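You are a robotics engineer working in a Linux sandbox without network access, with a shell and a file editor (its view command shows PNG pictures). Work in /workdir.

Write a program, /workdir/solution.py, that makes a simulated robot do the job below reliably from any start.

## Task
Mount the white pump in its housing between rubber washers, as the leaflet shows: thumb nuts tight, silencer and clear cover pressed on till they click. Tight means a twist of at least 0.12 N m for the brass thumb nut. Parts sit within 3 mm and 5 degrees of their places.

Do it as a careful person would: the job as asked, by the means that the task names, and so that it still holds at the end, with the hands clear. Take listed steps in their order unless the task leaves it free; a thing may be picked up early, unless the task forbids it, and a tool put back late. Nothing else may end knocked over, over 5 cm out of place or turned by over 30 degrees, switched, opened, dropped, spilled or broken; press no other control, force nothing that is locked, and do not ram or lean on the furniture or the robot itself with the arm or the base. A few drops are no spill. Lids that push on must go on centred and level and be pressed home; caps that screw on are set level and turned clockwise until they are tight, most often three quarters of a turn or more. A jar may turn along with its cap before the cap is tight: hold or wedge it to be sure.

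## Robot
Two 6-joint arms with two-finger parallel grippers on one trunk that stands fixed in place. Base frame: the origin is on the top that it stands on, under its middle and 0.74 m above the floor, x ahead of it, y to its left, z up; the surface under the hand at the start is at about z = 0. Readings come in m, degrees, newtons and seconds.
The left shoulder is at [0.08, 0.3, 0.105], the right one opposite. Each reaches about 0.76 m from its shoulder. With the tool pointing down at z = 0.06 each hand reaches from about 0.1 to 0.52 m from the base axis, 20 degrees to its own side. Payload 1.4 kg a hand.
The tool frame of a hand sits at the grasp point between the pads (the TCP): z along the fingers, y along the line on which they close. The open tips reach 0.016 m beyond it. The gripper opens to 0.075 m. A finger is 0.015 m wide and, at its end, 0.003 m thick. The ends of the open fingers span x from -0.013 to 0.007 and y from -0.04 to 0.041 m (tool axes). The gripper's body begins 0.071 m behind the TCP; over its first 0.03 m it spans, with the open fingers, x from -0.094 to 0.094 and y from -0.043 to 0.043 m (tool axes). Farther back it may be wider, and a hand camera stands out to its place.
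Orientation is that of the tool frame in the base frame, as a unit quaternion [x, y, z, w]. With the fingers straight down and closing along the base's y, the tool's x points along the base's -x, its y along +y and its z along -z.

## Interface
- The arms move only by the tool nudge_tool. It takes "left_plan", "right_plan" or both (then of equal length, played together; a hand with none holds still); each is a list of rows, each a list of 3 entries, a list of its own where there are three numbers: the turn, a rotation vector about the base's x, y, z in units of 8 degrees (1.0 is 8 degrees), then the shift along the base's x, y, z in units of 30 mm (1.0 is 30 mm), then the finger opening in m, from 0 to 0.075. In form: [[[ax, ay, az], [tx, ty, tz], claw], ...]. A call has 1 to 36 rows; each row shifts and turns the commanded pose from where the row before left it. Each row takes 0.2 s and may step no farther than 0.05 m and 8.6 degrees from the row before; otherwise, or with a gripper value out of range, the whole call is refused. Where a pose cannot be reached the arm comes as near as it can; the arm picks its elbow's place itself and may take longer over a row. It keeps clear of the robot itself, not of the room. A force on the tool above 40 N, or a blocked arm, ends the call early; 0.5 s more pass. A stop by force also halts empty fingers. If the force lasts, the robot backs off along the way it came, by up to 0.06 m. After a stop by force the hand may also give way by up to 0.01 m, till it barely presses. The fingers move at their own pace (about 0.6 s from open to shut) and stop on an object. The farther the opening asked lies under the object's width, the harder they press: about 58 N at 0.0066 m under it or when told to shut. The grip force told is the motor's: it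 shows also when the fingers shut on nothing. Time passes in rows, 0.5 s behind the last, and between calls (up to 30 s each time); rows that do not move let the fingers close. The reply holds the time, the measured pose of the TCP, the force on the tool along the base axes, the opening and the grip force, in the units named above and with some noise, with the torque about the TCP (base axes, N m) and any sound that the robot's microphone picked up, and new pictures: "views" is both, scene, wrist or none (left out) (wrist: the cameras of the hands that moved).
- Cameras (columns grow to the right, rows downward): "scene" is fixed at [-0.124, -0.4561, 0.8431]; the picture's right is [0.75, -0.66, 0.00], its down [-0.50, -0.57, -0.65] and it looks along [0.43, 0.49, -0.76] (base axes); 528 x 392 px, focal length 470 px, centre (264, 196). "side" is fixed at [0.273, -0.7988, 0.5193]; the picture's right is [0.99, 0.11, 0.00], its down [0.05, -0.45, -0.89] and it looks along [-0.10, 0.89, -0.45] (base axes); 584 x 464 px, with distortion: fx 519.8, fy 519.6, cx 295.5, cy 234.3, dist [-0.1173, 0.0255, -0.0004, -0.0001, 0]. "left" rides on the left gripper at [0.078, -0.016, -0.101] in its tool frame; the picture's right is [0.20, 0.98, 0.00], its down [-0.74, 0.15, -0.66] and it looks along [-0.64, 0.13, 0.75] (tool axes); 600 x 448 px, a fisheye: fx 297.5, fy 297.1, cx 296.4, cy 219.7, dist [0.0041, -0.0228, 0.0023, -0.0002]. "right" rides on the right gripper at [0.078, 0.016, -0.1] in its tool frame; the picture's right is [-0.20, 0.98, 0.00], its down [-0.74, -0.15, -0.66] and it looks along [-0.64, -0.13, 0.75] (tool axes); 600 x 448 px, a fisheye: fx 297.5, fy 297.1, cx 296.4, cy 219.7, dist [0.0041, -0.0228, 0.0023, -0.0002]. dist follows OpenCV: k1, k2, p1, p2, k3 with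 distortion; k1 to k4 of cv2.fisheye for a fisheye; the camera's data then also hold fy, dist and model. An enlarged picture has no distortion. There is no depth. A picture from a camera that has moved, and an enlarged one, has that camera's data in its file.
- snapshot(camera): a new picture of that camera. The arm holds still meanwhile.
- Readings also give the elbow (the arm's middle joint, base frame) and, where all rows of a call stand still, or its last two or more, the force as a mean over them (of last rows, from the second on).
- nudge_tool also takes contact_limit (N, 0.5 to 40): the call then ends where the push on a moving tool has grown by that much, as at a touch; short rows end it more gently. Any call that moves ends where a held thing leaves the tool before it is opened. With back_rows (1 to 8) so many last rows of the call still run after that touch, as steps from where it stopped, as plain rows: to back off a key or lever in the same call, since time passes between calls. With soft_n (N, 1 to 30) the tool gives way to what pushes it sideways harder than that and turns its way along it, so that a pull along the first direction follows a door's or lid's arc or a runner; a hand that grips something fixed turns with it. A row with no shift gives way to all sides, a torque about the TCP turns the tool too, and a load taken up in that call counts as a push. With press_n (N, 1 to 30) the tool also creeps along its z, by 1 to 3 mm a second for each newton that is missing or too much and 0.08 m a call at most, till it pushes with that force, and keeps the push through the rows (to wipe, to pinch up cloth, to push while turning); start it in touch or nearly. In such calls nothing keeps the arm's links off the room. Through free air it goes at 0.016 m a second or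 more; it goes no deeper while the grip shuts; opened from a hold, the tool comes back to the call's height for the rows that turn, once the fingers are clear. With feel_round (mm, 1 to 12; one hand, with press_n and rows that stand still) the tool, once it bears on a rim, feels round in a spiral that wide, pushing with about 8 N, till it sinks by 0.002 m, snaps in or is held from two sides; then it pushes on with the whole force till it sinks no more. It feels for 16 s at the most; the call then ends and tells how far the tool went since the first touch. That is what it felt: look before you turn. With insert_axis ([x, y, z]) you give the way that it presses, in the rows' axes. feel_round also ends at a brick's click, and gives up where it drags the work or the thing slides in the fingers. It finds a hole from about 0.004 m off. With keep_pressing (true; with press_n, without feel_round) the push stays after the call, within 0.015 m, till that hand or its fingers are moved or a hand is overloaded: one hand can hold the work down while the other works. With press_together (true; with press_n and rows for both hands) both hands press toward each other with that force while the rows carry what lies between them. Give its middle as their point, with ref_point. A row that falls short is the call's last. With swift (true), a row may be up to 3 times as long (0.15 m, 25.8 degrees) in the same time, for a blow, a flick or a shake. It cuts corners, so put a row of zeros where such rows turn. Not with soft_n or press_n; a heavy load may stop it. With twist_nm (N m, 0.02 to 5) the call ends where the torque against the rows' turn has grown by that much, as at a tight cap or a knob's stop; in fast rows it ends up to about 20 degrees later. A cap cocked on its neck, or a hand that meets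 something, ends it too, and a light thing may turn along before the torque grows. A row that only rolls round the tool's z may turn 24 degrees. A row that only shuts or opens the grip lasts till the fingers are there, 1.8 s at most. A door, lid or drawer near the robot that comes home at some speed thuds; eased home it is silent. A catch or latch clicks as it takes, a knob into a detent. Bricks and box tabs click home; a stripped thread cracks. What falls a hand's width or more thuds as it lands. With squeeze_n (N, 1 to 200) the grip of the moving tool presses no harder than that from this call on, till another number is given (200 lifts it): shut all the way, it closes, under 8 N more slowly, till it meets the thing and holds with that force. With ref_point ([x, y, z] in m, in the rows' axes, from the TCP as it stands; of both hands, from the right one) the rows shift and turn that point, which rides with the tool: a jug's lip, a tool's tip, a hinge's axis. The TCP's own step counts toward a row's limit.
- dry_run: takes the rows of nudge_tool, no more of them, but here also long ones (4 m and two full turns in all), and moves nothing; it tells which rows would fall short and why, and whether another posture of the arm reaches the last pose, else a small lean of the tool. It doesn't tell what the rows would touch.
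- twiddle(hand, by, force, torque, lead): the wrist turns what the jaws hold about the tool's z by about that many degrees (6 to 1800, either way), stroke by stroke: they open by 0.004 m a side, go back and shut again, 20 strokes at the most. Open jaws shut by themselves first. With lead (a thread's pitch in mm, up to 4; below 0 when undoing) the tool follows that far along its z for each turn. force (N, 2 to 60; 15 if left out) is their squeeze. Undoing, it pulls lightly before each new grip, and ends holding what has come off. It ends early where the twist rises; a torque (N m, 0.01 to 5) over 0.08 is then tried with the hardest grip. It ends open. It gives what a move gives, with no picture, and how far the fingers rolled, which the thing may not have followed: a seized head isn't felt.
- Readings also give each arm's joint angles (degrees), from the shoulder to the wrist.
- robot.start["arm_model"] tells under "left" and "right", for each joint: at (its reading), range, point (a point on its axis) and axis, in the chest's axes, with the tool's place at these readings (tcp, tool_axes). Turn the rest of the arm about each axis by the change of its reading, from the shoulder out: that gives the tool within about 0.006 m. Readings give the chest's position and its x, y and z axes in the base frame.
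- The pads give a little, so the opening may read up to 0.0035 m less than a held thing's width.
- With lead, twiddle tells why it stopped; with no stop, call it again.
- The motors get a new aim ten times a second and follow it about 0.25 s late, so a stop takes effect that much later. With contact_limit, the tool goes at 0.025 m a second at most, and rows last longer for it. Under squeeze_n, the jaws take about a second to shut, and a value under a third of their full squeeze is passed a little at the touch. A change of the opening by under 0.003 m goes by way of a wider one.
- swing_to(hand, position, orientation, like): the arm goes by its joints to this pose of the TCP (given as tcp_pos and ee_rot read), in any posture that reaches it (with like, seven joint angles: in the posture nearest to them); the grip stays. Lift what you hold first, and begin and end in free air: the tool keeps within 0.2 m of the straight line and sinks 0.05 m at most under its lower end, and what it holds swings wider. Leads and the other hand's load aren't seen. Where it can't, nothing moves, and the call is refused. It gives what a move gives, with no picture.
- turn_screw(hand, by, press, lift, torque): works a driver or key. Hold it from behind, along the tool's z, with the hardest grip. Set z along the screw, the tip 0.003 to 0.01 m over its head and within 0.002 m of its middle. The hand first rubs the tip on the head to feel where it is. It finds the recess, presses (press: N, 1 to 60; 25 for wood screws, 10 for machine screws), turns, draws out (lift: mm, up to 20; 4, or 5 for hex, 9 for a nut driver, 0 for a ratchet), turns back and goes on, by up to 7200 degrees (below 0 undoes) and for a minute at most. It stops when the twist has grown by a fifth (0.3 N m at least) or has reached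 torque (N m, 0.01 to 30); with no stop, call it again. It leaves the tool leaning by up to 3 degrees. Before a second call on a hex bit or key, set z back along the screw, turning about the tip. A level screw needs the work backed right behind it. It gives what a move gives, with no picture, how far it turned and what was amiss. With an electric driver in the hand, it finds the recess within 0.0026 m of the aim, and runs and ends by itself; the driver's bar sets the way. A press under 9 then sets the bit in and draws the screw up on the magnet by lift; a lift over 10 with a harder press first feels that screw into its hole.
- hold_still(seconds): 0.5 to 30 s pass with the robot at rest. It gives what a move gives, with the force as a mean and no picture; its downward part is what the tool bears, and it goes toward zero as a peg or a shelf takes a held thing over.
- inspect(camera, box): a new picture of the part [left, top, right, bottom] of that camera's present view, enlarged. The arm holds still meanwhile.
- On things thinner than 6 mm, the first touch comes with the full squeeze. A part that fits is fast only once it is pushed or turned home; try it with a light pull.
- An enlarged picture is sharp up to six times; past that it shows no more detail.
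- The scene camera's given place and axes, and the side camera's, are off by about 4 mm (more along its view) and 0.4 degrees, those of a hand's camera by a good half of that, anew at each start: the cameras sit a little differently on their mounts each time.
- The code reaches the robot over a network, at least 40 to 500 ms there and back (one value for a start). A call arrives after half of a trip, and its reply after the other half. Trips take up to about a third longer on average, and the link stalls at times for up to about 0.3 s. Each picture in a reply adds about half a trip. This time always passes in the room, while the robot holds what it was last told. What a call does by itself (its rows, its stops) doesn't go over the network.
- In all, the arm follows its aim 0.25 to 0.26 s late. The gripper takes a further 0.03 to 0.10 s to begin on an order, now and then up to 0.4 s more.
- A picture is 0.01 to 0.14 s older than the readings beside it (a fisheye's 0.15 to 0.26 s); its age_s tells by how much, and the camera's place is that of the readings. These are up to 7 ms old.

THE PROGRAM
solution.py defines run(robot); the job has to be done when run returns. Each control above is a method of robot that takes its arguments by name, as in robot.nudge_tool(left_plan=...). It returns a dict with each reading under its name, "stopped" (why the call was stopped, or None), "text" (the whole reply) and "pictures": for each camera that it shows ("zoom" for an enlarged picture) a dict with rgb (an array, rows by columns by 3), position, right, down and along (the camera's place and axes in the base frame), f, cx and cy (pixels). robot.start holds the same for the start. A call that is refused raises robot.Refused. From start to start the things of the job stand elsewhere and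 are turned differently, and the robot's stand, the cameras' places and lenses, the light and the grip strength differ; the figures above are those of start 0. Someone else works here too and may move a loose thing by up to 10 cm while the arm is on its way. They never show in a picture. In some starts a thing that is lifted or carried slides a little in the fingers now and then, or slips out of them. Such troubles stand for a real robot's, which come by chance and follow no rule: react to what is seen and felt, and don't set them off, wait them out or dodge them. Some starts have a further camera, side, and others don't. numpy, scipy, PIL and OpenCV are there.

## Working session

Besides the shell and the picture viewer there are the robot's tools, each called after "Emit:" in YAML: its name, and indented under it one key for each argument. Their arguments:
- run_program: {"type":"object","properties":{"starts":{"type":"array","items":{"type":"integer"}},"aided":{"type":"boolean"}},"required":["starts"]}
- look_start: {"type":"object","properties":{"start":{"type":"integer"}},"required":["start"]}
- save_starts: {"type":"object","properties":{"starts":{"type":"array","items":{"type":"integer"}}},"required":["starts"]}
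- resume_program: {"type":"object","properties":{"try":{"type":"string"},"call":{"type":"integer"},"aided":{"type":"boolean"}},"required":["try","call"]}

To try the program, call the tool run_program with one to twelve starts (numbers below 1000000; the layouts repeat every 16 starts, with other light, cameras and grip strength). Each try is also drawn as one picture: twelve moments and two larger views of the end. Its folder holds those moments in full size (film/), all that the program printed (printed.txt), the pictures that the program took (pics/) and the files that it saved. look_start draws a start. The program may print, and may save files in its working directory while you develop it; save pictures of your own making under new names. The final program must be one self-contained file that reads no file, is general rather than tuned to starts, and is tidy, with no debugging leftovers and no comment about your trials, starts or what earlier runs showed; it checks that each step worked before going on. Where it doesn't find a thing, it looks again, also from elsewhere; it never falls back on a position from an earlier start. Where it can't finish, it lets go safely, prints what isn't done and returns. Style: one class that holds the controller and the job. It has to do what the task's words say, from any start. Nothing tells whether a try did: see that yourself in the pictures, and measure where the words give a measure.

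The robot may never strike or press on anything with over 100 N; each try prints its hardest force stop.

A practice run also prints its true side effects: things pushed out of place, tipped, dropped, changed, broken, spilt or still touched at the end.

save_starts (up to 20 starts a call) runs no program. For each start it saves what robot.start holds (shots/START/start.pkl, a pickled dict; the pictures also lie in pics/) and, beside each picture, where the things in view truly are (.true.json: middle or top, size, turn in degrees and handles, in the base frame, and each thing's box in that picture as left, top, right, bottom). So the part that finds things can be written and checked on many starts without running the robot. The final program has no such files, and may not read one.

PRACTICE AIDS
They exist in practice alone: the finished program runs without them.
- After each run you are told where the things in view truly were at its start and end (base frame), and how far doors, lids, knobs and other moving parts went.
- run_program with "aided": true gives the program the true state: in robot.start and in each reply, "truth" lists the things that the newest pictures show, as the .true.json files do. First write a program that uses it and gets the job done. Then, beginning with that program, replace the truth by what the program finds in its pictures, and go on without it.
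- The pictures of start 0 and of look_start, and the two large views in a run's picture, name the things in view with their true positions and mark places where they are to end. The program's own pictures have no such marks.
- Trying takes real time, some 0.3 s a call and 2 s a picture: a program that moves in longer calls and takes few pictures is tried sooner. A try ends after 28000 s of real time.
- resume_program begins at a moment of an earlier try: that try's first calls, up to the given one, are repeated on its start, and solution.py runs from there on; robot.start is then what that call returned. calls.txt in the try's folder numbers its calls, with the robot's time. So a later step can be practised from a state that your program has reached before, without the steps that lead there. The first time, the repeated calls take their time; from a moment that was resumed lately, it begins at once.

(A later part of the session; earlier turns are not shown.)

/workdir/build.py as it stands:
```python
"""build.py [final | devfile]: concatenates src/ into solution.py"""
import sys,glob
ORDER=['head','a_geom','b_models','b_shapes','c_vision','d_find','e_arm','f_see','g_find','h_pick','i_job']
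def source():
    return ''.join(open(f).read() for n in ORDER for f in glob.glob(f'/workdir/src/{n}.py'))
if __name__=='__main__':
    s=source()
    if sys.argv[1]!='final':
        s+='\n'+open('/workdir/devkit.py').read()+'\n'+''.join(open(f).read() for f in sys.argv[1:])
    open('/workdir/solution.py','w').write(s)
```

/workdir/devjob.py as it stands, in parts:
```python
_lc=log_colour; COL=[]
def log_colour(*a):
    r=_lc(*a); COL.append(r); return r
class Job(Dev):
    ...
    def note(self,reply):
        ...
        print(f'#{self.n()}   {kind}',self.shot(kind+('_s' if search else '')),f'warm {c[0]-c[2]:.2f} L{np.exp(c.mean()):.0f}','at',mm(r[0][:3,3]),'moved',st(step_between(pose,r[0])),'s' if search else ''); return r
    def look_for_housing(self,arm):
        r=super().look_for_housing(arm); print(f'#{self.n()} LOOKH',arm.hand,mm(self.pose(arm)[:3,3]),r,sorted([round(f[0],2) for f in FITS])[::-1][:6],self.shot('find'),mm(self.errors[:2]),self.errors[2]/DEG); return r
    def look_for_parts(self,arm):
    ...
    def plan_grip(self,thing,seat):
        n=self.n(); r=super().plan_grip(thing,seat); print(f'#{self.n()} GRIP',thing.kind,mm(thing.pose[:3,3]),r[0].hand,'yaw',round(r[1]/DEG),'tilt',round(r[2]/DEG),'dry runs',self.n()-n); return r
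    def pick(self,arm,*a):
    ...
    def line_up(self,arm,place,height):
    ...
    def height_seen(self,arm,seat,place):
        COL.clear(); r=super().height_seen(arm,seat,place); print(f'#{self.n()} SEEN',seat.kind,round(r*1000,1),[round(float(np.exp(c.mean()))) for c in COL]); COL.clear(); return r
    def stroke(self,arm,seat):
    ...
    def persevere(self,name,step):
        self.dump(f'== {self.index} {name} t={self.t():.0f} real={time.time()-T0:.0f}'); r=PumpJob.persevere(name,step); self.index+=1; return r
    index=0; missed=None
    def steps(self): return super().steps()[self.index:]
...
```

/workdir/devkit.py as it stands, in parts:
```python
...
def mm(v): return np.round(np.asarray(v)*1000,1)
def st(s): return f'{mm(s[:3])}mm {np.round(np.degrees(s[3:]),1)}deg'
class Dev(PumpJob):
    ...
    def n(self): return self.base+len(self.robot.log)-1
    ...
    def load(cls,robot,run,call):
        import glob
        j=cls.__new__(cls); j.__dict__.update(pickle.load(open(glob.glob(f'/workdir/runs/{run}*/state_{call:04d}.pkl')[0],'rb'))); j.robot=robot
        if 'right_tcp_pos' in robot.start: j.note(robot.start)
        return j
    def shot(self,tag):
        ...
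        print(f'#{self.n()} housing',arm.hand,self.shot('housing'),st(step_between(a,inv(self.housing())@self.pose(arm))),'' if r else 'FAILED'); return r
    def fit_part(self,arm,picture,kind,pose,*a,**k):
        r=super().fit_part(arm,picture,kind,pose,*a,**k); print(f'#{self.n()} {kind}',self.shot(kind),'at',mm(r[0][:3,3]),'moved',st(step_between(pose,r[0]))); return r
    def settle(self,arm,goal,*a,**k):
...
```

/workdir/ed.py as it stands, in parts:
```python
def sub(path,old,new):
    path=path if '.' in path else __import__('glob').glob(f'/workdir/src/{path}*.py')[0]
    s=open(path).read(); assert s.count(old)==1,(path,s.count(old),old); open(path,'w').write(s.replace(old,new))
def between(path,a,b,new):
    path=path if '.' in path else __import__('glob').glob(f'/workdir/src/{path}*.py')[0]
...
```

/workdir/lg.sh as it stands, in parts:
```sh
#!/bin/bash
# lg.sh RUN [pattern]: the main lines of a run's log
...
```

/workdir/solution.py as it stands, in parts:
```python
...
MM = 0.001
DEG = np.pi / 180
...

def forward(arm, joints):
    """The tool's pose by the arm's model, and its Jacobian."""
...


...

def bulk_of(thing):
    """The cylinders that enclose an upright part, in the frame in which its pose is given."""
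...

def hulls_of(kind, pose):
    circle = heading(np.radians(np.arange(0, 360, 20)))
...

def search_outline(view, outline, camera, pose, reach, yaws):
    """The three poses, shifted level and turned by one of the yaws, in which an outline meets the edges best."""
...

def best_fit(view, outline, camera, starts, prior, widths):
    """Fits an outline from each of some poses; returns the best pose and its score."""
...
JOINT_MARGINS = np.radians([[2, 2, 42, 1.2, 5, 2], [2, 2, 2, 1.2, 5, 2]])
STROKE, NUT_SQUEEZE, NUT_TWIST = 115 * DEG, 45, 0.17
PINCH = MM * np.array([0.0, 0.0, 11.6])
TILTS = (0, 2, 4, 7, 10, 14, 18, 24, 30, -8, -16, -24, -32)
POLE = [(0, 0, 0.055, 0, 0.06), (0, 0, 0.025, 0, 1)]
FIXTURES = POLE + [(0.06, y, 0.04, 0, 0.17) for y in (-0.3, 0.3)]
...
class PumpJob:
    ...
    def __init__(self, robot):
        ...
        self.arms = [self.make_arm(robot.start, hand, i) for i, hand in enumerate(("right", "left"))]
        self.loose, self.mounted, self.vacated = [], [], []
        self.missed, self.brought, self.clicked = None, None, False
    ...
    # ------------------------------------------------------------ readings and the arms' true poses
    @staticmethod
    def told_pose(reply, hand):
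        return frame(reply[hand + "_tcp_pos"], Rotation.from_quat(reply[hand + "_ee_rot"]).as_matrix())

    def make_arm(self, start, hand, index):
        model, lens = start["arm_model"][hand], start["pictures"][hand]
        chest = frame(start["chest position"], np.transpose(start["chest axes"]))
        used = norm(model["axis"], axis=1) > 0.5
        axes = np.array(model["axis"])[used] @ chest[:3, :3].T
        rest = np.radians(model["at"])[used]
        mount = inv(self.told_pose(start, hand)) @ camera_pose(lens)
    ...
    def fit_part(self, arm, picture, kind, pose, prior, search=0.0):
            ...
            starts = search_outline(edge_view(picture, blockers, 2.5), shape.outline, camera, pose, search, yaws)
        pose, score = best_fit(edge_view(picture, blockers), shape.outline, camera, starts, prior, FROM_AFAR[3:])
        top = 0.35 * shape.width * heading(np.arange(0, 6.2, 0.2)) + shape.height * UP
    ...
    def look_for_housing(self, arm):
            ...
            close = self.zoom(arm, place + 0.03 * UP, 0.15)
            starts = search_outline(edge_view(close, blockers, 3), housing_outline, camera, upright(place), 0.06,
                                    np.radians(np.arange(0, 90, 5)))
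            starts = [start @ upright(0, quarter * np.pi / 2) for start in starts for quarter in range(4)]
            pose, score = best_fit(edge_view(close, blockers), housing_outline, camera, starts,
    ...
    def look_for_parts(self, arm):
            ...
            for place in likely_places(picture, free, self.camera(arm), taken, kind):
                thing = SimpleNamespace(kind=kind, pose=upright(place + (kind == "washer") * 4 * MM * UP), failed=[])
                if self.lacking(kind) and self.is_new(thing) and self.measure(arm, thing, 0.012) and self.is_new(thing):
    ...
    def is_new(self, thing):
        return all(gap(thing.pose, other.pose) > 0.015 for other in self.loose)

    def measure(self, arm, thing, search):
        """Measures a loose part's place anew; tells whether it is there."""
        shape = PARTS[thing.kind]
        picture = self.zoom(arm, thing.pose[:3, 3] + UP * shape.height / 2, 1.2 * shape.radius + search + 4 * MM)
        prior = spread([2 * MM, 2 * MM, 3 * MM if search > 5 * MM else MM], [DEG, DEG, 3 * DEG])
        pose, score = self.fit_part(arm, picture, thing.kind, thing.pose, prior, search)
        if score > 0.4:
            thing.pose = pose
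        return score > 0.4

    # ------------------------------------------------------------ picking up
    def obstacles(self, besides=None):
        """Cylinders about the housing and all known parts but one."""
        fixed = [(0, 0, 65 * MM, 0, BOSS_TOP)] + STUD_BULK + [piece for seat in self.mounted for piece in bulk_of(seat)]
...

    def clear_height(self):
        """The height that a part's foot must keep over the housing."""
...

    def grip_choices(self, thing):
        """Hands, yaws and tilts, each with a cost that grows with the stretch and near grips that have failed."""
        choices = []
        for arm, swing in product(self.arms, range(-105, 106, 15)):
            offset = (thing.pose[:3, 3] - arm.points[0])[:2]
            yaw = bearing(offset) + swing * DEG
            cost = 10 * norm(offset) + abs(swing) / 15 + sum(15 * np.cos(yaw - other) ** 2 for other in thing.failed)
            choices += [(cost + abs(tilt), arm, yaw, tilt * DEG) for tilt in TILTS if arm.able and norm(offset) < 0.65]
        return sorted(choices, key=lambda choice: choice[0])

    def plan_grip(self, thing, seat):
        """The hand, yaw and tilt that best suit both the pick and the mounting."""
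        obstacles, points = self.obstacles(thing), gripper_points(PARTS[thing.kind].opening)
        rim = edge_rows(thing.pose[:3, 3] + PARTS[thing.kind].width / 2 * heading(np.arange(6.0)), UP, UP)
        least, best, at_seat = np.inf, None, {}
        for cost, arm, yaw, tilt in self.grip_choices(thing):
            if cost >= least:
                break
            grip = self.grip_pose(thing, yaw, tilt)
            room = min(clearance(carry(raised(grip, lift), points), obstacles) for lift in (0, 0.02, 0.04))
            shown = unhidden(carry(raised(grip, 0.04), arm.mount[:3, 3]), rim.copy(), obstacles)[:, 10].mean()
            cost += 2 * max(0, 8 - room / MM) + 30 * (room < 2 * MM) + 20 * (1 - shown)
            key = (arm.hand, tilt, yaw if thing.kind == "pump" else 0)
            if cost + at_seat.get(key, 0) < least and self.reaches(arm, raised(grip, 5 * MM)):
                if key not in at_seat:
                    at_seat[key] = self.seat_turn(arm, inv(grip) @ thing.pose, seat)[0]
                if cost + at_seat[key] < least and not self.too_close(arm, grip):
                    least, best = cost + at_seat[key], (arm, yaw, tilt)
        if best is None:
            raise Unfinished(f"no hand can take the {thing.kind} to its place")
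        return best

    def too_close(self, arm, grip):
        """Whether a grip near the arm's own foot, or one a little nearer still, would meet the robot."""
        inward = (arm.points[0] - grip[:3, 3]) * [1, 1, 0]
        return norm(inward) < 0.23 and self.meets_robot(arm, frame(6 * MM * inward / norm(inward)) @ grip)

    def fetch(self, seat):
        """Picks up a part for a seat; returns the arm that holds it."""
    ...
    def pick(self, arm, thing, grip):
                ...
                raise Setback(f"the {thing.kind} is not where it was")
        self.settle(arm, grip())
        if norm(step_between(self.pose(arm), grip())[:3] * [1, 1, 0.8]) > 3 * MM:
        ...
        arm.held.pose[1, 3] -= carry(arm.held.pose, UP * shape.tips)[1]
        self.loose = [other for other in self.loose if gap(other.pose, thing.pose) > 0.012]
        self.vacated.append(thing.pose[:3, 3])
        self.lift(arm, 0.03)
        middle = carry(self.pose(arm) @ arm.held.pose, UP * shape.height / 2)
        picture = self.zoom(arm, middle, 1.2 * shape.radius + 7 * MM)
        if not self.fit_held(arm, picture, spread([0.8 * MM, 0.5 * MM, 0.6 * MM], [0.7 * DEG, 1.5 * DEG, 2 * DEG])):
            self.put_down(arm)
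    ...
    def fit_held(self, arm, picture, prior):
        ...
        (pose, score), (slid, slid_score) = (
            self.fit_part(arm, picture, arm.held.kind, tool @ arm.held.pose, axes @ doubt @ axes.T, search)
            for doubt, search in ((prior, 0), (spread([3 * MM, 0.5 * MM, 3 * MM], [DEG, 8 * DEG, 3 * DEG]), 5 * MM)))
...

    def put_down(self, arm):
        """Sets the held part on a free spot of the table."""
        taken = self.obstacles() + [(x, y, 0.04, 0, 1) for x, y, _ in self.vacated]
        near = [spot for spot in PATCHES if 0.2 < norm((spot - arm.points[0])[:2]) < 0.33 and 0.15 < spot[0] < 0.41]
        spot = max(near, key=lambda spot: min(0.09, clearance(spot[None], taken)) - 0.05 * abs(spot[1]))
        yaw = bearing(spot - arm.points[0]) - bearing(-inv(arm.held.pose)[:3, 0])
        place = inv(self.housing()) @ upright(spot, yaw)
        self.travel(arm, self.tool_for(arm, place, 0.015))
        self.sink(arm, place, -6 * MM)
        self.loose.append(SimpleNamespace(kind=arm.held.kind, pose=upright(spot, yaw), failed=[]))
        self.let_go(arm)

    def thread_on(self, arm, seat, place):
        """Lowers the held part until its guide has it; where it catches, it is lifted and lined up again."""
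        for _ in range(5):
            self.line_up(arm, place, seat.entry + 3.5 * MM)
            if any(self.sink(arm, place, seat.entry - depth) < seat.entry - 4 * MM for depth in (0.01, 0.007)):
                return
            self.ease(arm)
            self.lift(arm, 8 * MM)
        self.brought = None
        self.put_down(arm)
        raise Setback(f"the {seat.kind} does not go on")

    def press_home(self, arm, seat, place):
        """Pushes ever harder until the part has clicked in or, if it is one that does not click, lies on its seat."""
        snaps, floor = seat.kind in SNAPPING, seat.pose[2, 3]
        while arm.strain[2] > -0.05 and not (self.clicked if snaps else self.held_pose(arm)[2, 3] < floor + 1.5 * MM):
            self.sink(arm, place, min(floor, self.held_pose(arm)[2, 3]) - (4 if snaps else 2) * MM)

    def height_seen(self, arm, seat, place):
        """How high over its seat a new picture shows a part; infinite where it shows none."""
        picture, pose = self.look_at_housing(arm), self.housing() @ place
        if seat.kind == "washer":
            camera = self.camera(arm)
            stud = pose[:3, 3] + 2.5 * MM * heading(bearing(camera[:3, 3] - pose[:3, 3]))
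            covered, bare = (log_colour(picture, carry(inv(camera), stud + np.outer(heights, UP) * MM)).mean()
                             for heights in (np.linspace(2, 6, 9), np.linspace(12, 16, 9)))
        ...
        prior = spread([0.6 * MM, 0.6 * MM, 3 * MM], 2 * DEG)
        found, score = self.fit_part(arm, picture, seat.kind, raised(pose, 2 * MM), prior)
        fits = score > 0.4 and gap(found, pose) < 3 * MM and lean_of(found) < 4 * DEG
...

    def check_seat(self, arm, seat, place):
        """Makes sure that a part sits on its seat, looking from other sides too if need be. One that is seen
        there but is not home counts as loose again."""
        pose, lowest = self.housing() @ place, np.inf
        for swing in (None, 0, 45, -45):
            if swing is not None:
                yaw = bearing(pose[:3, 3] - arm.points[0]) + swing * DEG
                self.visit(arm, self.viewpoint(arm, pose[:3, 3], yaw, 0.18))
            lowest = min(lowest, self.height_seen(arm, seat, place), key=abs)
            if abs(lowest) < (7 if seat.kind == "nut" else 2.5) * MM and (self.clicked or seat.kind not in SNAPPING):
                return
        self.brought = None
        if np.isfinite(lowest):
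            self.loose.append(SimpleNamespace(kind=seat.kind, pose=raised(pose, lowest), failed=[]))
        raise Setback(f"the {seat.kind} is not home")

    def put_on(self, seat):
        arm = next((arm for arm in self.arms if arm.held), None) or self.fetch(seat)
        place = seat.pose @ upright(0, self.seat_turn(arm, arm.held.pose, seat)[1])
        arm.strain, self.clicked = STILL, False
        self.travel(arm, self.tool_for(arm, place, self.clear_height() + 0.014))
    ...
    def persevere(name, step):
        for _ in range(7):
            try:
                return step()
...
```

```bash
cd /workdir && python - <<'E'
import sys; sys.path.insert(0,'/workdir')
from ed import *
sub('a_','''def forward(arm, joints):''','''def righting_tilt(hold):
    """The tool's tilt at which a part stands upright, given its pose in the tool's frame."""
    return (np.arctan2(-hold[0, 2], -hold[2, 2]) + 50 * DEG) % (2 * np.pi) - 50 * DEG


def forward(arm, joints):''')
between('b_shapes','def bulk_of','def hulls_of','''def loose_part(kind, pose, upset=True):
    """A part that is not mounted; if upset, it may have fallen over. failed lists the yaws of grips that were tried."""
    return SimpleNamespace(kind=kind, pose=pose, upset=upset, failed=[])


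def stance(thing):
    """How a part comes to rest: 1 on its foot, 0 on its side, -1 on its head."""
    shape, axis = PARTS[thing.kind], thing.pose[:3, 2]
    return np.sign(axis[2]) * (abs(axis[2]) * shape.width > norm(axis[:2]) * shape.height)


def middle_of(kind, pose):
    return carry(pose, UP * PARTS[kind].height / 2)


def ground_of(kind, pose):
    """The point under a part's middle that is level with its lowest point."""
    shape, axis = PARTS[kind], pose[:3, 2]
    return middle_of(kind, pose) - UP * (abs(axis[2]) * shape.height + norm(axis[:2]) * shape.width) / 2


def resting(kind, ground, axes):
    """The pose of a part that rests, turned so, on a point of the ground."""
    return frame(ground - ground_of(kind, frame(rotation=axes)), axes)


def possible_poses(thing):
    """The poses that a loose part may have at its place, in groups that look alike."""
    if thing.kind == "pump":
        return [[thing.pose @ upright(0, yaw) for yaw in np.radians(np.arange(0, 120, 3))]]
    if thing.kind == "cover" or not thing.upset:
        return [[thing.pose]]
    yaws = bearing(thing.pose[:3, 2]) + np.radians(np.arange(-75, 91, 15))
    groups = [(0, [0]), (90, yaws)] + [(-90, yaws), (180, [0])] * (thing.kind != "washer")
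    ground = ground_of(thing.kind, thing.pose)
    return [[resting(thing.kind, ground, turn(UP * yaw) @ turn([0, tip * DEG, 0])) for yaw in yaws]
            for tip, yaws in groups]


def bulk_of(thing):
    """The upright cylinders that enclose a part, in the frame in which its pose is given."""
    shape = PARTS[thing.kind]
    if stance(thing) < 1:
        x, y, z = middle_of(thing.kind, thing.pose)
        return [(x, y, np.hypot(shape.radius, shape.height / 2), z - shape.radius, z + shape.radius)]
    bulk = shape.bulk.copy()
    bulk[:, :2] = bulk[:, :2] @ thing.pose[:2, :2].T + thing.pose[:2, 3]
    bulk[:, 3:] += thing.pose[2, 3]
    return list(bulk)


''')
between('c_','def search_outline','def best_fit','''def search_outline(view, outline, camera, poses, reach):
    """The three poses, each one of the given ones shifted level, in which an outline meets the edges best."""
    pitch = max(0.6 * MM, 5 * (inv(camera) @ poses[0])[2, 3] / view["f"])
    shifts = shift_grid(reach, pitch)
    scores = np.array([scan_outline(view, outline, inv(camera) @ pose, shifts @ camera[:3, :3]) for pose in poses])
    return [frame(shifts[i]) @ poses[scores[:, i].argmax()] for i in peaks(shifts, scores.max(0), 3, 4 * pitch)]


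''')
between('f_','    def fit_part','        pose, score = best_fit','''    def fit_part(self, arm, picture, kind, starts, prior, search=0.0):
        """Fits a part near one of some poses in the world, after a search so far around them. Returns its pose and
        its score, which is zero where the colour is not the part's."""
        shape, camera, blockers = PARTS[kind], self.camera(arm), self.in_the_way(arm, with_load=False)
        if search:
            starts = search_outline(edge_view(picture, blockers, 2.5), shape.outline, camera, starts, search)
''')
sub('g_','''            starts = search_outline(edge_view(close, blockers, 3), housing_outline, camera, upright(place), 0.06,
                                    np.radians(np.arange(0, 90, 5)))
''','''            starts = [upright(place, yaw) for yaw in np.radians(np.arange(0, 90, 5))]
            starts = search_outline(edge_view(close, blockers, 3), housing_outline, camera, starts, 0.06)
''')
sub('g_','''thing = SimpleNamespace(kind=kind, pose=upright(place + (kind == "washer") * 4 * MM * UP), failed=[])''','''thing = loose_part(kind, upright(place + (kind == "washer") * 4 * MM * UP), upset=bool(self.vacated))''')
sub('g_','for other in self.loose)','for other in self.loose + self.ignored)')
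between('g_','    def measure','','''    def measure(self, arm, thing, search):
        """Measures a loose part's pose anew; tells whether it is there. Of poses that look alike, the one nearest
        to what was thought is taken."""
        picture = self.zoom(arm, middle_of(thing.kind, thing.pose), 1.2 * PARTS[thing.kind].radius + search + 4 * MM)
        wide = search > 5 * MM
        prior = spread([2 * MM, 2 * MM, 3 * MM if wide else MM], [DEG, DEG, 3 * DEG])
        fits = [self.fit_part(arm, picture, thing.kind, starts, prior, search)
                for starts in (possible_poses(thing) if wide else [[thing.pose]])]
        pose, score = max(fits, key=lambda fit: fit[1] + 0.05 * fit[0][:3, 2] @ thing.pose[:3, 2])
        if score > 0.4:
            thing.pose = pose
        return score > 0.4
''')
sub('e_','self.loose, self.mounted, self.vacated = [], [], []','self.loose, self.ignored, self.mounted, self.vacated = [], [], [], []')
sub('e_','POLE = [','STEEPEST_TILT = 43 * DEG\nPOLE = [')
between('h_','    @staticmethod\n    def grip_pose','    def clear_height','''    @staticmethod
    def grip_pose(thing, yaw, tilt):
        """The tool's pose for a grip; a part that lies on its side is taken across its axis."""
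        if stance(thing) == 0:
            yaw += wrapped(bearing(thing.pose[:3, 2]) - yaw, np.pi)
        axes = tool_axes(yaw, tilt)
        height = PARTS[thing.kind].tips + FINGER_TIP - PINCH[2] + 5 * MM * abs(np.sin(tilt))
        return frame(ground_of(thing.kind, thing.pose) + height * UP - axes @ PINCH, axes)

''')
between('h_','    def grip_choices','    def too_close','''    def grip_choices(self, thing):
        """Hands, yaws and tilts, each with a cost that grows with the stretch, with the tilt at which the part
        stands upright in the hand, and near grips that have failed."""
        choices = []
        for arm, swing, tilt in product(self.arms, range(-105, 106, 15), np.radians(TILTS)):
            offset = (thing.pose[:3, 3] - arm.points[0])[:2]
            yaw = bearing(offset) + swing * DEG
            cost = 10 * norm(offset) + abs(swing) / 15 + sum(15 * np.cos(yaw - other) ** 2 for other in thing.failed)
            cost += abs(righting_tilt(inv(self.grip_pose(thing, yaw, tilt)) @ thing.pose)) / DEG
            if arm.able and norm(offset) < 0.65:
                choices.append((cost, arm, yaw, tilt))
        return sorted(choices, key=lambda choice: choice[0])

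    def plan_grip(self, thing, seat):
        """The hand, yaw and tilt that best suit both the pick and the mounting."""
        obstacles, points = self.obstacles(thing), gripper_points(PARTS[thing.kind].opening)
        rim = edge_rows(thing.pose[:3, 3] + PARTS[thing.kind].width / 2 * heading(np.arange(6.0)), UP, UP)
        least, best, at_seat = np.inf, None, {}
        for cost, arm, yaw, tilt in self.grip_choices(thing):
            if cost >= least:
                break
            grip = self.grip_pose(thing, yaw, tilt)
            room = min(clearance(carry(raised(grip, lift), points), obstacles) for lift in (0, 0.02, 0.04))
            shown = unhidden(carry(raised(grip, 0.04), arm.mount[:3, 3]), rim.copy(), obstacles)[:, 10].mean()
            cost += 2 * max(0, 8 - room / MM) + 200 * (room < 2 * MM) + 20 * (1 - shown)
            key = (arm.hand, tilt, yaw if thing.kind == "pump" else 0)
            if cost + at_seat.get(key, 0) < least and self.reaches(arm, raised(grip, 5 * MM)):
                if key not in at_seat:
                    at_seat[key] = self.seat_turn(arm, inv(grip) @ thing.pose, seat)[0] if stance(thing) > 0 else 0
                if cost + at_seat[key] < least and not self.too_close(arm, grip):
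                    least, best = cost + at_seat[key], (arm, yaw, tilt)
        if best is None:
            self.forget(thing)
            self.ignored.append(thing)
            raise Setback(f"no hand can take this {thing.kind} to its place")
        return best

''')
between('h_','    def fetch','        self.settle(arm, grip())','''    def forget(self, thing):
        self.loose = [other for other in self.loose if gap(other.pose, thing.pose) > 0.012]

    def take(self, seat):
        """Picks up a part for a seat; returns the arm that holds it."""
        if self.missed is not None:
            self.search(self.missed, self.look_for_parts, most=4)
            self.missed = None
        if not (self.known(seat.kind) or self.search(
                self.housing()[:3, 3], lambda arm: self.look_for_parts(arm) or self.known(seat.kind))):
            raise Unfinished(f"no {seat.kind} is found within reach")
        thing = min(self.known(seat.kind),
                    key=lambda thing: gap(thing.pose, self.housing()) + len(thing.failed) - stance(thing))
        arm, yaw, tilt = self.plan_grip(thing, seat)
        thing.failed.append(yaw)
        self.pick(arm, thing, partial(self.grip_pose, thing, yaw, tilt))
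        return arm

    def fetch(self, seat):
        """Returns an arm that holds a part for a seat. One that has fallen over is taken with the hand tilted one
        way and set down with the hand tilted the other way, until it stands."""
        for _ in range(6):
            arm = next((arm for arm in self.arms if arm.held), None) or self.take(seat)
            if righting_tilt(arm.held.pose) < STEEPEST_TILT:
                return arm
            self.put_down(arm)
        raise Setback(f"the {seat.kind} does not come to stand")

    def pick(self, arm, thing, grip):
        """Steers the fingers about a part, lifts it and measures how it sits in the hand."""
        shape, planned = PARTS[thing.kind], thing.pose[:3, 2]
        arm.opening = shape.opening
        for move, height, search in ((self.travel, 0.025, 0.02), (partial(self.settle, within=2 * MM), 0.004, 0.003)):
            move(arm, raised(grip(), max(shape.height, shape.width * (stance(thing) == 0)) - shape.tips + height))
            if not self.measure(arm, thing, search):
                self.forget(thing)
                self.missed = thing.pose[:3, 3]
                raise Setback(f"the {thing.kind} is not where it was")
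            if planned @ thing.pose[:3, 2] < 0.85:
                raise Setback(f"the {thing.kind} lies otherwise than was thought")
        thing.upset = True
''')
sub('h_','''        self.loose = [other for other in self.loose if gap(other.pose, thing.pose) > 0.012]
        self.vacated''','''        self.forget(thing)
        self.vacated''')
sub('h_','''        middle = carry(self.pose(arm) @ arm.held.pose, UP * shape.height / 2)
        picture = self.zoom(arm, middle, 1.2 * shape.radius + 7 * MM)
''','''        picture = self.zoom(arm, middle_of(thing.kind, self.pose(arm) @ arm.held.pose), 1.2 * shape.radius + 7 * MM)
''')
sub('h_','arm.held.kind, tool @ arm.held.pose, axes','arm.held.kind, [tool @ arm.held.pose], axes')
between('i_','    def put_down','    def press_home','''    def put_down(self, arm):
        """Sets the held part on a free spot of the table, as near upright as the hand can tilt."""
        kind, hold = arm.held.kind, arm.held.pose
        tilt, points = min(righting_tilt(hold), STEEPEST_TILT), carry(inv(hold), gripper_points(PARTS[kind].opening))
        taken = self.obstacles() + [(x, y, 0.04, 0, 0.015) for x, y, _ in self.vacated]
        poses = [resting(kind, spot, tool_axes(bearing(spot - arm.points[0]), tilt) @ hold[:3, :3]) for spot in PATCHES
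                 if 0.26 < norm((spot - arm.points[0])[:2]) < 0.35 and spot[0] > 0.17]
        pose = max(poses, key=lambda pose: min(0.09, clearance(pose[None, :3, 3] * [1, 1, 0], taken),
                                               0.07 + clearance(carry(pose, points), taken)) - 0.05 * abs(pose[1, 3]))
        place = inv(self.housing()) @ pose
        self.travel(arm, self.tool_for(arm, place, place[2, 3] + 0.015))
        self.sink(arm, place, place[2, 3] - 8 * MM)
        self.loose.append(loose_part(kind, pose))
        self.let_go(arm)

    def stir(self, arm):
        """Leads the command round a small circle, so that a part which bears on the end of its guide slips on.
        Returns the part's height."""
        circle = 5 * MM * heading(np.radians(np.arange(0, 361, 30)))
        self.play(arm, [np.r_[shift, 0, 0, 0] for shift in np.diff(circle, axis=0, prepend=0, append=0)] + [STILL])
        return self.held_pose(arm)[2, 3]

    def thread_on(self, arm, seat, place):
        """Lowers the held part until its guide has it; where it catches, it is lifted and lined up again."""
        sink, stir = partial(self.sink, arm, place), partial(self.stir, arm)
        for _ in range(5):
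            self.line_up(arm, place, seat.entry + 3.5 * MM)
            if any(move() < seat.entry - 4 * MM
                   for move in (partial(sink, seat.entry - 0.01), stir, partial(sink, seat.entry - 0.007))):
                return
            self.ease(arm)
            self.lift(arm, 8 * MM)
        self.brought = None
        self.put_down(arm)
        raise Setback(f"the {seat.kind} does not go on")

''')
sub('i_','seat.kind, raised(pose, 2 * MM), prior)','seat.kind, [raised(pose, 2 * MM)], prior)')
between('i_','    def check_seat','        place = seat.pose @','''    def check_seat(self, arm, seat, place):
        """Makes sure that a part sits on its seat, or a nut on its thread, looking from other sides too if need be.
        One that is seen there but is not home counts as loose again; a nut that sinks past its thread is head down."""
        pose, due, miss = self.housing() @ place, NUT_START * (seat.kind == "nut"), np.inf
        for swing in (None, 0, 45, -45):
            if swing is not None:
                yaw = bearing(pose[:3, 3] - arm.points[0]) + swing * DEG
                self.visit(arm, self.viewpoint(arm, pose[:3, 3], yaw, 0.18))
            miss = min(miss, self.height_seen(arm, seat, place) - due, key=abs)
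            if abs(miss) < 2.5 * MM and (self.clicked or seat.kind not in SNAPPING):
                return
        self.brought = None
        if np.isfinite(miss):
            axes = turn([np.pi * (seat.kind == "nut" and miss < 0), 0, 0]) @ pose[:3, :3]
            self.loose.append(loose_part(seat.kind, resting(seat.kind, pose[:3, 3] + (due + miss) * UP, axes)))
        raise Setback(f"the {seat.kind} is not home")

    def put_on(self, seat):
        arm = self.fetch(seat)
''')
sub('e_','STROKE, NUT_SQUEEZE, NUT_TWIST = 115 * DEG, 45, 0.17','NUT_START, STROKE, NUT_SQUEEZE, NUT_TWIST = 5.2 * MM, 115 * DEG, 45, 0.17')
sub('i_','for _ in range(7):\n            try:','for _ in range(10):\n            try:')
s=open('devjob.py').read()
s=s.replace('''_lc=log_colour; COL=[]
def log_colour(*a):''','''_lc=log_colours; COL=[]
def log_colours(*a):''')
a=s.index('    def fit_part'); b=s.index('    def look_for_housing')
s=s[:a]+'''    def fit_part(self,arm,picture,kind,starts,prior,search=0.):
        r=PumpJob.fit_part(self,arm,picture,kind,starts,prior,search); c=COL[-1].reshape(-1,3); COL.clear(); w=c[:,0]-c[:,2]; t=PARTS[kind].tint; ax=r[0][:3,2]
        tag=kind+('_s' if search else '')+('' if ax[2]>.9 else f'_{round(np.degrees(np.arccos(ax[2])))}_{round(bearing(ax)/DEG)}')
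        print(f'#{self.n()}   {tag}',self.shot(tag),f'warm {np.median(w):.2f} {np.mean((t[0]<w)&(w<t[1])):.2f} L{np.exp(c.mean()):.0f}','at',mm(middle_of(kind,r[0])),'moved',st(step_between(starts[0],r[0])) if len(starts)==1 else ''); return r
    def stir(self,arm):
        r=super().stir(arm); print(f'#{self.n()} STIR z {r*1000:.1f}'); return r
    def put_down(self,arm):
        t=righting_tilt(arm.held.pose); super().put_down(arm); p=self.loose[-1]; print(f'#{self.n()} PUTDOWN',p.kind,'righting',round(t/DEG),'at',mm(middle_of(p.kind,p.pose)),p.pose[:3,2])
'''+s[b:]
s=s.replace("[round(float(np.exp(c.mean()))) for c in COL]","[round(float(np.exp(np.median(c)))) for c in COL]")
s=s.replace("print(f'#{self.n()} GRIP',thing.kind,mm(thing.pose[:3,3]),","print(f'#{self.n()} GRIP',thing.kind,mm(thing.pose[:3,3]),'' if stance(thing)>0 else thing.pose[:3,2],")
s=s.replace("index=0; missed=None","index=0; missed=None; ignored=[]")
open('devjob.py','w').write(s)
s=open('devkit.py').read()
s=s.replace("        if 'right_tcp_pos' in robot.start: j.note(robot.start)","        for t in j.loose: t.upset=getattr(t,'upset',False)\n        if 'right_tcp_pos' in robot.start: j.note(robot.start)")
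open('devkit.py','w').write(s)
E
awk 'length>120 {print FILENAME": "FNR}' src/*.py; python build.py final && python -m pyflakes solution.py; cat rp.py; ./lg.sh 023_start59 "STATE|FOUND" | head -8
```

```text
"""rp.py RUN [stop] [own]: replays a run's log through the run's own solution.py (or the current one if 'cur')"""
import sys,glob,os
def load_run(run,cur=False):
    d=glob.glob(f'/workdir/runs/{run}*')[0]; ns={'__name__':'sol'}
    exec(compile(open('/workdir/solution.py' if cur else d+'/solution.py').read(),'solution.py','exec'),ns); ns['Dev'].out='/workdir/tmp'
    return d,ns
def replay(d,ns,stop=None):
    try: ns['run'](ns['Replay'](d+'/log.pkl',stop))
    except ns['EndOfLog'] as e: print('end of log',e)
if __name__=='__main__':
    d,ns=load_run(sys.argv[1],'cur' in sys.argv); replay(d,ns,int(sys.argv[2]) if len(sys.argv)>2 and sys.argv[2].isdigit() else None)
#0 STATE == 0 calibrate the right camera t=0 real=0
#1 STATE == 1 calibrate the left camera t=0 real=2
#2 STATE == 2 find the housing t=0 real=4
#23 STATE == 3 find the parts t=42 real=62
   FOUND was[183 236   7] was[178 152   7] was[180 193   7] was[219 149   7] was[222 191   7] pum[362 318   2] nut[179 -94   2] nut[ 198 -150    2] nut[ 314 -212    3] si
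#50 STATE == 4 mount a washer t=56 real=135
#99 STATE == 5 mount a washer t=97 real=197
#119 STATE == 6 mount a washer t=126 real=242
python3.13: No module named pyflakes
```

```bash
cd /workdir && cat > x13.py <<'E'
NAMES={'nut':'brass thumb nut','silencer':'blue silencer','washer':'thick rubber washer','pump':'white pump','cover':'clear pump cover'}
class XJob(Job):
    def truth(self,kind,pose):
        T=self.robot.log[-1][2].get('truth'); 
        if isinstance(T,dict): T=T.get('things')
        T=[t for t in T or [] if t['name']==NAMES[kind]]
        if not T: return 'no truth'
        t=min(T,key=lambda t:norm(np.array(t['centre'])-pose[:3,3])); return f"TRUTH {mm(t['centre'])} tilt {t['tilt']} yaw {t['yaw']}"
    def measure(self,arm,thing,search):
        r=super().measure(arm,thing,search)
        if thing.upset: print(f'#{self.n()} MEAS',thing.kind,r,mm(middle_of(thing.kind,thing.pose)),thing.pose[:3,2],self.truth(thing.kind,thing.pose))
        return r
def main(robot):
    j=XJob(robot)
    for name,step in j.steps()[:4]: j.persevere(name,step)
    for kind in ('nut','silencer','washer'):
        seat=next(s for s in SEATS if s.kind==kind); h=PARTS[kind].height; flip=frame(UP*h,turn([np.pi,0,0]))
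        thing=min(j.known(kind),key=lambda t:gap(t.pose,j.housing())); others=[t for t in j.known(kind) if t is not thing]
        real_known=j.known; j.known=lambda k: [t for t in real_known(k) if not any(t is o for o in others)]
        j.lacking=lambda k: sum(s.kind==k for s in SEATS)-len(real_known(k))
        def wrong():
            if not j.known(kind): j.search(j.missed,j.look_for_parts,most=4); j.missed=None
            thing=j.known(kind)[0]
            if not any(a.held for a in j.arms):
                thing.pose=thing.pose@flip
                try: arm,yaw,tilt=j.plan_grip(thing,seat)
                finally: thing.pose=thing.pose@flip
                j.pick(arm,thing,partial(j.grip_pose,thing,yaw,tilt)); arm.held.pose=arm.held.pose@flip
            arm=next(a for a in j.arms if a.held); j.put_down(arm); j.loose[-1].pose=j.loose[-1].pose@flip
        try:
            for _ in range(2): PumpJob.persevere('tip '+kind,wrong)
            arm=PumpJob.persevere('fetch '+kind,lambda: j.fetch(seat)); j.put_down(arm); j.measure(arm,j.loose[-1],0.02)
        except Unfinished as e: print('GAVE UP',e); j.withdraw()
        del j.known, j.lacking
    j.withdraw()
E
python build.py devjob.py x13.py; ls resume.txt
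```

```text
ls: cannot access 'resume.txt': No such file or directory
```

Emit:
run_program:
  starts: [49,52,54,55]
  aided: true

```text
start 49: the program ran to its end; ended at 592 s after 323 calls; force stops 0; side effects: none; picture: runs/028_start49/film.png
truly, at the start (base frame, m): thick rubber washer middle [0.182, 0.235, 0.01], turned -58.0 degrees; thick rubber washer middle [0.204, 0.199, 0.01], turned -58.0 degrees; thick rubber washer middle [0.226, 0.164, 0.01], turned -58.0 degrees; thick rubber washer middle [0.218, 0.257, 0.01], turned -58.0 degrees; thick rubber washer middle [0.24, 0.221, 0.01], turned -58.0 degrees; thick rubber washer middle [0.262, 0.186, 0.01], turned -58.0 degrees; white pump middle [0.389, 0.264, 0.012], turned -53.0 degrees; brass thumb nut middle [0.17, -0.119, 0.006], turned -58.0 degrees; brass thumb nut middle [0.327, -0.136, 0.006], turned -69.0 degrees; brass thumb nut middle [0.242, -0.185, 0.006], turned -53.0 degrees; blue silencer middle [0.124, -0.181, 0.008], turned 158.0 degrees; clear pump cover middle [0.355, -0.24, 0.036], turned 96.0 degrees; yellow washer carrier middle [0.222, 0.21, 0.006], turned -58.0 degrees; black pump housing middle [0.32, -0.02, 0.056], turned -90.0 degrees; leaflet middle [0.617, -0.037, 0.133], turned -90.0 degrees
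truly, at the end (base frame, m): 
fetch nut: the nut is not where it was
tip silencer: the fingers do not get about the silencer
fetch silencer: the silencer lies otherwise than was thought
fetch silencer: the silencer lies otherwise than was thought
fetch silencer: the fingers do not get about the silencer
fetch washer: the washer lies otherwise than was thought
calls 324 pics 91 real 637 cpu 77

start 52: the program ran to its end; ended at 542 s after 230 calls; force stops 0; side effects: none; picture: runs/028_start52/film.png
truly, at the start (base frame, m): thick rubber washer middle [0.244, 0.184, 0.01], turned -93.0 degrees; thick rubber washer middle [0.241, 0.142, 0.01], turned -93.0 degrees; thick rubber washer middle [0.239, 0.1, 0.01], turned -93.0 degrees; thick rubber washer middle [0.286, 0.181, 0.01], turned -93.0 degrees; thick rubber washer middle [0.283, 0.14, 0.01], turned -93.0 degrees; thick rubber washer middle [0.281, 0.098, 0.01], turned -93.0 degrees; white pump middle [0.39, 0.133, 0.012], turned 165.0 degrees; brass thumb nut middle [0.328, -0.122, 0.006], turned -112.0 degrees; brass thumb nut middle [0.214, -0.226, 0.006], turned 102.0 degrees; brass thumb nut middle [0.179, -0.174, 0.006], turned -96.0 degrees; blue silencer middle [0.356, -0.357, 0.008], turned 111.0 degrees; clear pump cover middle [0.363, -0.228, 0.036], turned -103.0 degrees; yellow washer carrier middle [0.262, 0.141, 0.006], turned -93.0 degrees; black pump housing middle [0.32, -0.02, 0.056], turned -90.0 degrees; leaflet middle [0.606, -0.014, 0.133], turned -88.0 degrees
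truly, at the end (base frame, m): 
fetch nut: the nut is not where it was
fetch washer: the washer lies otherwise than was thought
calls 231 pics 79 real 538 cpu 57

start 54: the program ran to its end; ended at 644 s after 269 calls; force stops 0; side effects: none; picture: runs/028_start54/film.png
truly, at the start (base frame, m): thick rubber washer middle [0.16, 0.171, 0.01], turned -76.0 degrees; thick rubber washer middle [0.17, 0.131, 0.01], turned -76.0 degrees; thick rubber washer middle [0.18, 0.09, 0.01], turned -76.0 degrees; thick rubber washer middle [0.201, 0.181, 0.01], turned -76.0 degrees; thick rubber washer middle [0.211, 0.14, 0.01], turned -76.0 degrees; thick rubber washer middle [0.221, 0.1, 0.01], turned -76.0 degrees; white pump middle [0.336, 0.149, 0.012], turned -38.0 degrees; brass thumb nut middle [0.135, -0.125, 0.006], turned -122.0 degrees; brass thumb nut middle [0.203, -0.263, 0.006], turned -100.0 degrees; brass thumb nut middle [0.269, -0.203, 0.006], turned -62.0 degrees; blue silencer middle [0.251, -0.267, 0.008], turned 65.0 degrees; clear pump cover middle [0.386, -0.267, 0.036], turned -82.0 degrees; black pump housing middle [0.32, -0.07, 0.056], turned -90.0 degrees; yellow washer carrier middle [0.19, 0.135, 0.006], turned -76.0 degrees; leaflet middle [0.614, -0.07, 0.133], turned -90.0 degrees
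truly, at the end (base frame, m): thick rubber washer middle [0.16, 0.172, 0.01], turned -76.0 degrees; thick rubber washer middle [0.17, 0.131, 0.01], turned -76.0 degrees; thick rubber washer middle [0.18, 0.09, 0.01], turned -76.0 degrees; thick rubber washer middle [0.201, 0.181, 0.01], turned -76.0 degrees; thick rubber washer middle [0.211, 0.141, 0.01], turned -76.0 degrees; thick rubber washer middle [0.187, -0.063, 0.005], turned 125.0 degrees; white pump middle [0.336, 0.149, 0.012], turned -38.0 degrees; brass thumb nut middle [0.135, -0.125, 0.006], turned -122.0 degrees; brass thumb nut middle [0.203, -0.263, 0.006], turned -100.0 degrees; brass thumb nut middle [0.269, -0.203, 0.006], turned -62.0 degrees; blue silencer middle [0.334, 0.394, 0.008], turned 148.0 degrees; clear pump cover middle [0.386, -0.267, 0.036], turned -82.0 degrees; yellow washer carrier middle [0.19, 0.136, 0.006], turned -76.0 degrees; black pump housing middle [0.32, -0.07, 0.056], turned -90.0 degrees
tip nut: the nut is not where it was
tip nut: the nut is not where it was
tip nut: the nut is not where it was
tip nut: the nut is not where it was
tip nut: the nut is not where it was
tip nut: the nut is not where it was
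tip nut: the nut is not where it was
tip nut: the nut is not where it was
tip nut: the nut is not where it was
tip nut: the nut is not where it was
GAVE UP could not tip nut
tip washer: the washer lies otherwise than was thought
calls 270 pics 107 real 618 cpu 71

start 55: the program ran to its end; ended at 393 s after 227 calls; force stops 10, the hardest at 48 N; side effects: none; picture: runs/028_start55/film.png
truly, at the start (base frame, m): thick rubber washer middle [0.157, 0.144, 0.01], turned -95.0 degrees; thick rubber washer middle [0.154, 0.102, 0.01], turned -95.0 degrees; thick rubber washer middle [0.15, 0.06, 0.01], turned -95.0 degrees; thick rubber washer middle [0.199, 0.14, 0.01], turned -95.0 degrees; thick rubber washer middle [0.196, 0.098, 0.01], turned -95.0 degrees; thick rubber washer middle [0.213, 0.061, 0.01], turned -16.0 degrees; white pump middle [0.35, 0.157, 0.012], turned -154.0 degrees; brass thumb nut middle [0.164, -0.159, 0.006], turned -71.0 degrees; brass thumb nut middle [0.172, -0.088, 0.006], turned -93.0 degrees; brass thumb nut middle [0.205, -0.226, 0.006], turned -72.0 degrees; blue silencer middle [0.328, -0.332, 0.008], turned -59.0 degrees; clear pump cover middle [0.356, -0.205, 0.036], turned -94.0 degrees; black pump housing middle [0.32, -0.02, 0.056], turned -90.0 degrees; leaflet middle [0.596, -0.056, 0.133], turned -86.0 degrees; yellow washer carrier middle [0.175, 0.1, 0.006], turned -95.0 degrees
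truly, at the end (base frame, m): thick rubber washer middle [0.158, 0.144, 0.01], turned -94.0 degrees; thick rubber washer middle [0.155, 0.102, 0.01], turned -94.0 degrees; thick rubber washer middle [0.152, 0.06, 0.01], turned -94.0 degrees; thick rubber washer middle [0.2, 0.141, 0.01], turned -94.0 degrees; thick rubber washer middle [0.197, 0.099, 0.01], turned -94.0 degrees; thick rubber washer middle [0.274, 0.12, 0.005], turned 27.0 degrees; white pump middle [0.35, 0.157, 0.012], turned -154.0 degrees; brass thumb nut middle [0.164, -0.159, 0.006], turned -71.0 degrees; brass thumb nut middle [0.172, -0.088, 0.006], turned -93.0 degrees; brass thumb nut middle [0.205, -0.226, 0.006], turned -72.0 degrees; blue silencer middle [0.328, -0.332, 0.008], turned -59.0 degrees; clear pump cover middle [0.447, -0.27, 0.036], turned -85.0 degrees; yellow washer carrier middle [0.176, 0.1, 0.006], turned -94.0 degrees; black pump housing middle [0.32, -0.02, 0.056], turned -90.0 degrees
tip nut: the nut is not where it was
tip nut: the nut is not where it was
tip nut: the nut is not where it was
tip nut: the nut is not where it was
tip nut: the nut is not where it was
tip nut: the nut is not where it was
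tip nut: the nut is not where it was
tip nut: the nut is not where it was
tip nut: the nut is not where it was
tip nut: the nut is not where it was
GAVE UP could not tip nut
tip silencer: stopped in row 4 (right hand): the force on the tool passed its limit at 48 N (the readings are from after the stop); the commanded pose is now the measured one
tip silencer: stopped in row 2 (right hand): the force on the tool passed its limit at 45 N (the readings are from after the stop); the commanded pose is now the measured one
tip silencer: stopped in row 3 (right hand): the force on the tool passed its limit at 47 N (the readings are from after the stop); the commanded pose is now the measured one
tip silencer: stopped in row 4 (right hand): the force on the tool passed its limit at 48 N (the readings are from after the stop); the commanded pose is now the measured one
tip silencer: stopped in row 5 (right hand): the force on the tool passed its limit at 47 N (the readings are from after the stop); the commanded pose is now the measured one
tip silencer: stopped in row 4 (right hand): the force on the tool passed its limit at 44 N (the readings are from after the stop); the commanded pose is now the measured one
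tip silencer: stopped in row 5 (right hand): the force on the tool passed its limit at 44 N (the readings are from after the stop); the commanded pose is now the measured one
tip silencer: stopped in row 5 (right hand): the force on the tool passed its limit at 45 N (the readings are from after the stop); the commanded pose is now the measured one
tip silencer: stopped in row 4 (right hand): the force on the tool passed its limit at 42 N (the readings are from after the stop); the commanded pose is now the measured one
tip silencer: stopped in row 4 (right hand): the force on the tool passed its limit at 40 N (the readings are from after the stop); the commanded pose is now the measured one
GAVE UP could not tip silencer
fetch washer: the washer lies otherwise than was thought
calls 228 pics 103 real 468 cpu 74
```

```bash
cd /workdir && W=150 ./lg.sh 028_start55 "GRIP|MEAS|PUTDOWN|FOUND|^[a-zA-Z]|HELD|  nut|  sil" | sed -n '1,200p' | awk '/FOUND/&&!f{f=1} f' | head -42
```

```text
   FOUND nut[170 -89   0] nut[ 162 -161    0] nut[ 204 -227    1] was[211  58   6] was[155  97   7] was[199 136   6] was[158 139   7] was[196  94   7]
#57 GRIP nut [170.2 -89.4  12.4] [ 0.01 -0.   -1.  ] right yaw 77 tilt -32 dry runs 0
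#59   nut_s 0.80/1.00 x3 warm 0.62 0.00 L211 at [168.5 -88.5   9.5] moved [-1.8  0.9  3. ]mm [-0.4  0.7 -0. ]deg
tip nut: the nut is not where it was
#62   nut_s 0.75/1.00 x3 warm 1.33 1.00 L132 at [168.4 -87.6   7.4] moved [-1.7  0.4  1.4]mm [-0.2  0.9 -0. ]deg
   FOUND nut[ 162 -161    0] nut[ 204 -227    1] was[211  58   6] was[155  97   7] was[199 136   6] was[158 139   7] was[196  94   7] was[150  57   6]
#62 GRIP nut [168.5 -87.6  13.4] [-0.02 -0.   -1.  ] right yaw 78 tilt -32 dry runs 0
#64   nut_s 0.79/1.00 x3 warm 0.63 0.21 L189 at [168.7 -88.7   9.1] moved [ 0.3 -1.2  1.8]mm [-0.3 -0.3  0.1]deg
tip nut: the nut is not where it was
#67   nut_s 0.74/1.00 x3 warm 1.30 1.00 L137 at [168.3 -87.5   7. ] moved [-1.8  0.5  1. ]mm [-0.4  0.9 -0. ]deg
   FOUND nut[ 162 -161    0] nut[ 204 -227    1] was[211  58   6] was[155  97   7] was[199 136   6] was[158 139   7] was[196  94   7] was[150  57   6]
#67 GRIP nut [168.4 -87.4  13. ] [-0.02 -0.01 -1.  ] right yaw 78 tilt -32 dry runs 0
#69   nut_s 0.80/1.00 x3 warm 0.56 0.19 L213 at [168.9 -88.6   9.1] moved [ 0.6 -1.1  2.1]mm [-0.2 -0.3  0. ]deg
tip nut: the nut is not where it was
#72   nut_s 0.75/1.00 x3 warm 1.34 1.00 L130 at [168.1 -87.5   7.3] moved [0.  0.5 1.3]mm [-0.3  1.  -0. ]deg
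   FOUND nut[ 162 -161    0] nut[ 204 -227    1] was[211  58   6] was[155  97   7] was[199 136   6] was[158 139   7] was[196  94   7] was[150  57   6]
#72 GRIP nut [168.2 -87.4  13.3] [-0.02 -0.01 -1.  ] right yaw 78 tilt -32 dry runs 0
#74   nut_s 0.79/1.00 x3 warm 0.64 0.31 L205 at [168.4 -88.9   9.3] moved [ 0.4 -1.5  2.1]mm [-0.4 -0.4  0.1]deg
tip nut: the nut is not where it was
#77   nut_s 0.76/1.00 x3 warm 1.33 1.00 L131 at [168.6 -87.7   6.9] moved [-1.5  0.2  0.9]mm [-0.3  0.9 -0. ]deg
   FOUND nut[ 162 -161    0] nut[ 204 -227    1] was[211  58   6] was[155  97   7] was[199 136   6] was[158 139   7] was[196  94   7] was[150  57   6]
#77 GRIP nut [168.7 -87.7  12.9] [-0.02 -0.   -1.  ] right yaw 78 tilt -32 dry runs 0
#79   nut_s 0.79/1.00 x3 warm 0.62 0.06 L207 at [168.7 -88.4   9.5] moved [ 0.2 -0.7  2.6]mm [-0.1 -0.3  0. ]deg
tip nut: the nut is not where it was
#82   nut_s 0.76/1.00 x3 warm 1.34 1.00 L129 at [168.3 -87.6   7.2] moved [-1.8  0.4  1.2]mm [-0.2  0.9 -0. ]deg
   FOUND nut[ 162 -161    0] nut[ 204 -227    1] was[211  58   6] was[155  97   7] was[199 136   6] was[158 139   7] was[196  94   7] was[150  57   6]
#82 GRIP nut [168.4 -87.6  13.2] [-0.02 -0.   -1.  ] right yaw 78 tilt -32 dry runs 0
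#84   nut_s 0.79/1.00 x3 warm 0.61 0.27 L207 at [168.8 -88.4   9.4] moved [ 0.5 -0.8  2.2]mm [-0.2 -0.2  0. ]deg
tip nut: the nut is not where it was
#87   nut_s 0.76/1.00 x3 warm 1.33 1.00 L134 at [168.7 -87.7   6.9] moved [-1.4  0.3  0.9]mm [-0.2  1.  -0. ]deg
   FOUND nut[ 162 -161    0] nut[ 204 -227    1] was[211  58   6] was[155  97   7] was[199 136   6] was[158 139   7] was[196  94   7] was[150  57   6]
#87 GRIP nut [168.8 -87.7  12.9] [-0.02 -0.   -1.  ] right yaw 78 tilt -32 dry runs 0
#89   nut_s 0.79/1.00 x3 warm 0.59 0.23 L209 at [168.8 -88.8   9.5] moved [ 0.2 -1.2  2.6]mm [-0.4 -0.3  0.1]deg
tip nut: the nut is not where it was
#92   nut_s 0.75/1.00 x3 warm 1.31 1.00 L132 at [168.5 -87.7   6.9] moved [-1.6  0.3  0.9]mm [-0.5  1.  -0. ]deg
   FOUND nut[ 162 -161    0] nut[ 204 -227    1] was[211  58   6] was[155  97   7] was[199 136   6] was[158 139   7] was[196  94   7] was[150  57   6]
#92 GRIP nut [168.6 -87.6  12.9] [-0.02 -0.01 -1.  ] right yaw 78 tilt -32 dry runs 0
#94   nut_s 0.79/1.00 x3 warm 0.57 0.19 L212 at [168.8 -88.6   9.5] moved [ 0.3 -0.9  2.6]mm [ 0.1 -0.3  0. ]deg
tip nut: the nut is not where it was
#97   nut_s 0.73/1.00 x3 warm 1.35 1.00 L124 at [168.4 -87.9   7.3] moved [-1.7  0.1  1.3]mm [-0.   1.1 -0. ]deg
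   FOUND nut[ 162 -161    0] nut[ 204 -227    1] was[211  58   6] was[155  97   7] was[199 136   6] was[158 139   7] was[196  94   7] was[150  57   6]
#97 GRIP nut [168.6 -87.9  13.3] [-0.02 -0.   -1.  ] right yaw 78 tilt -32 dry runs 0
```

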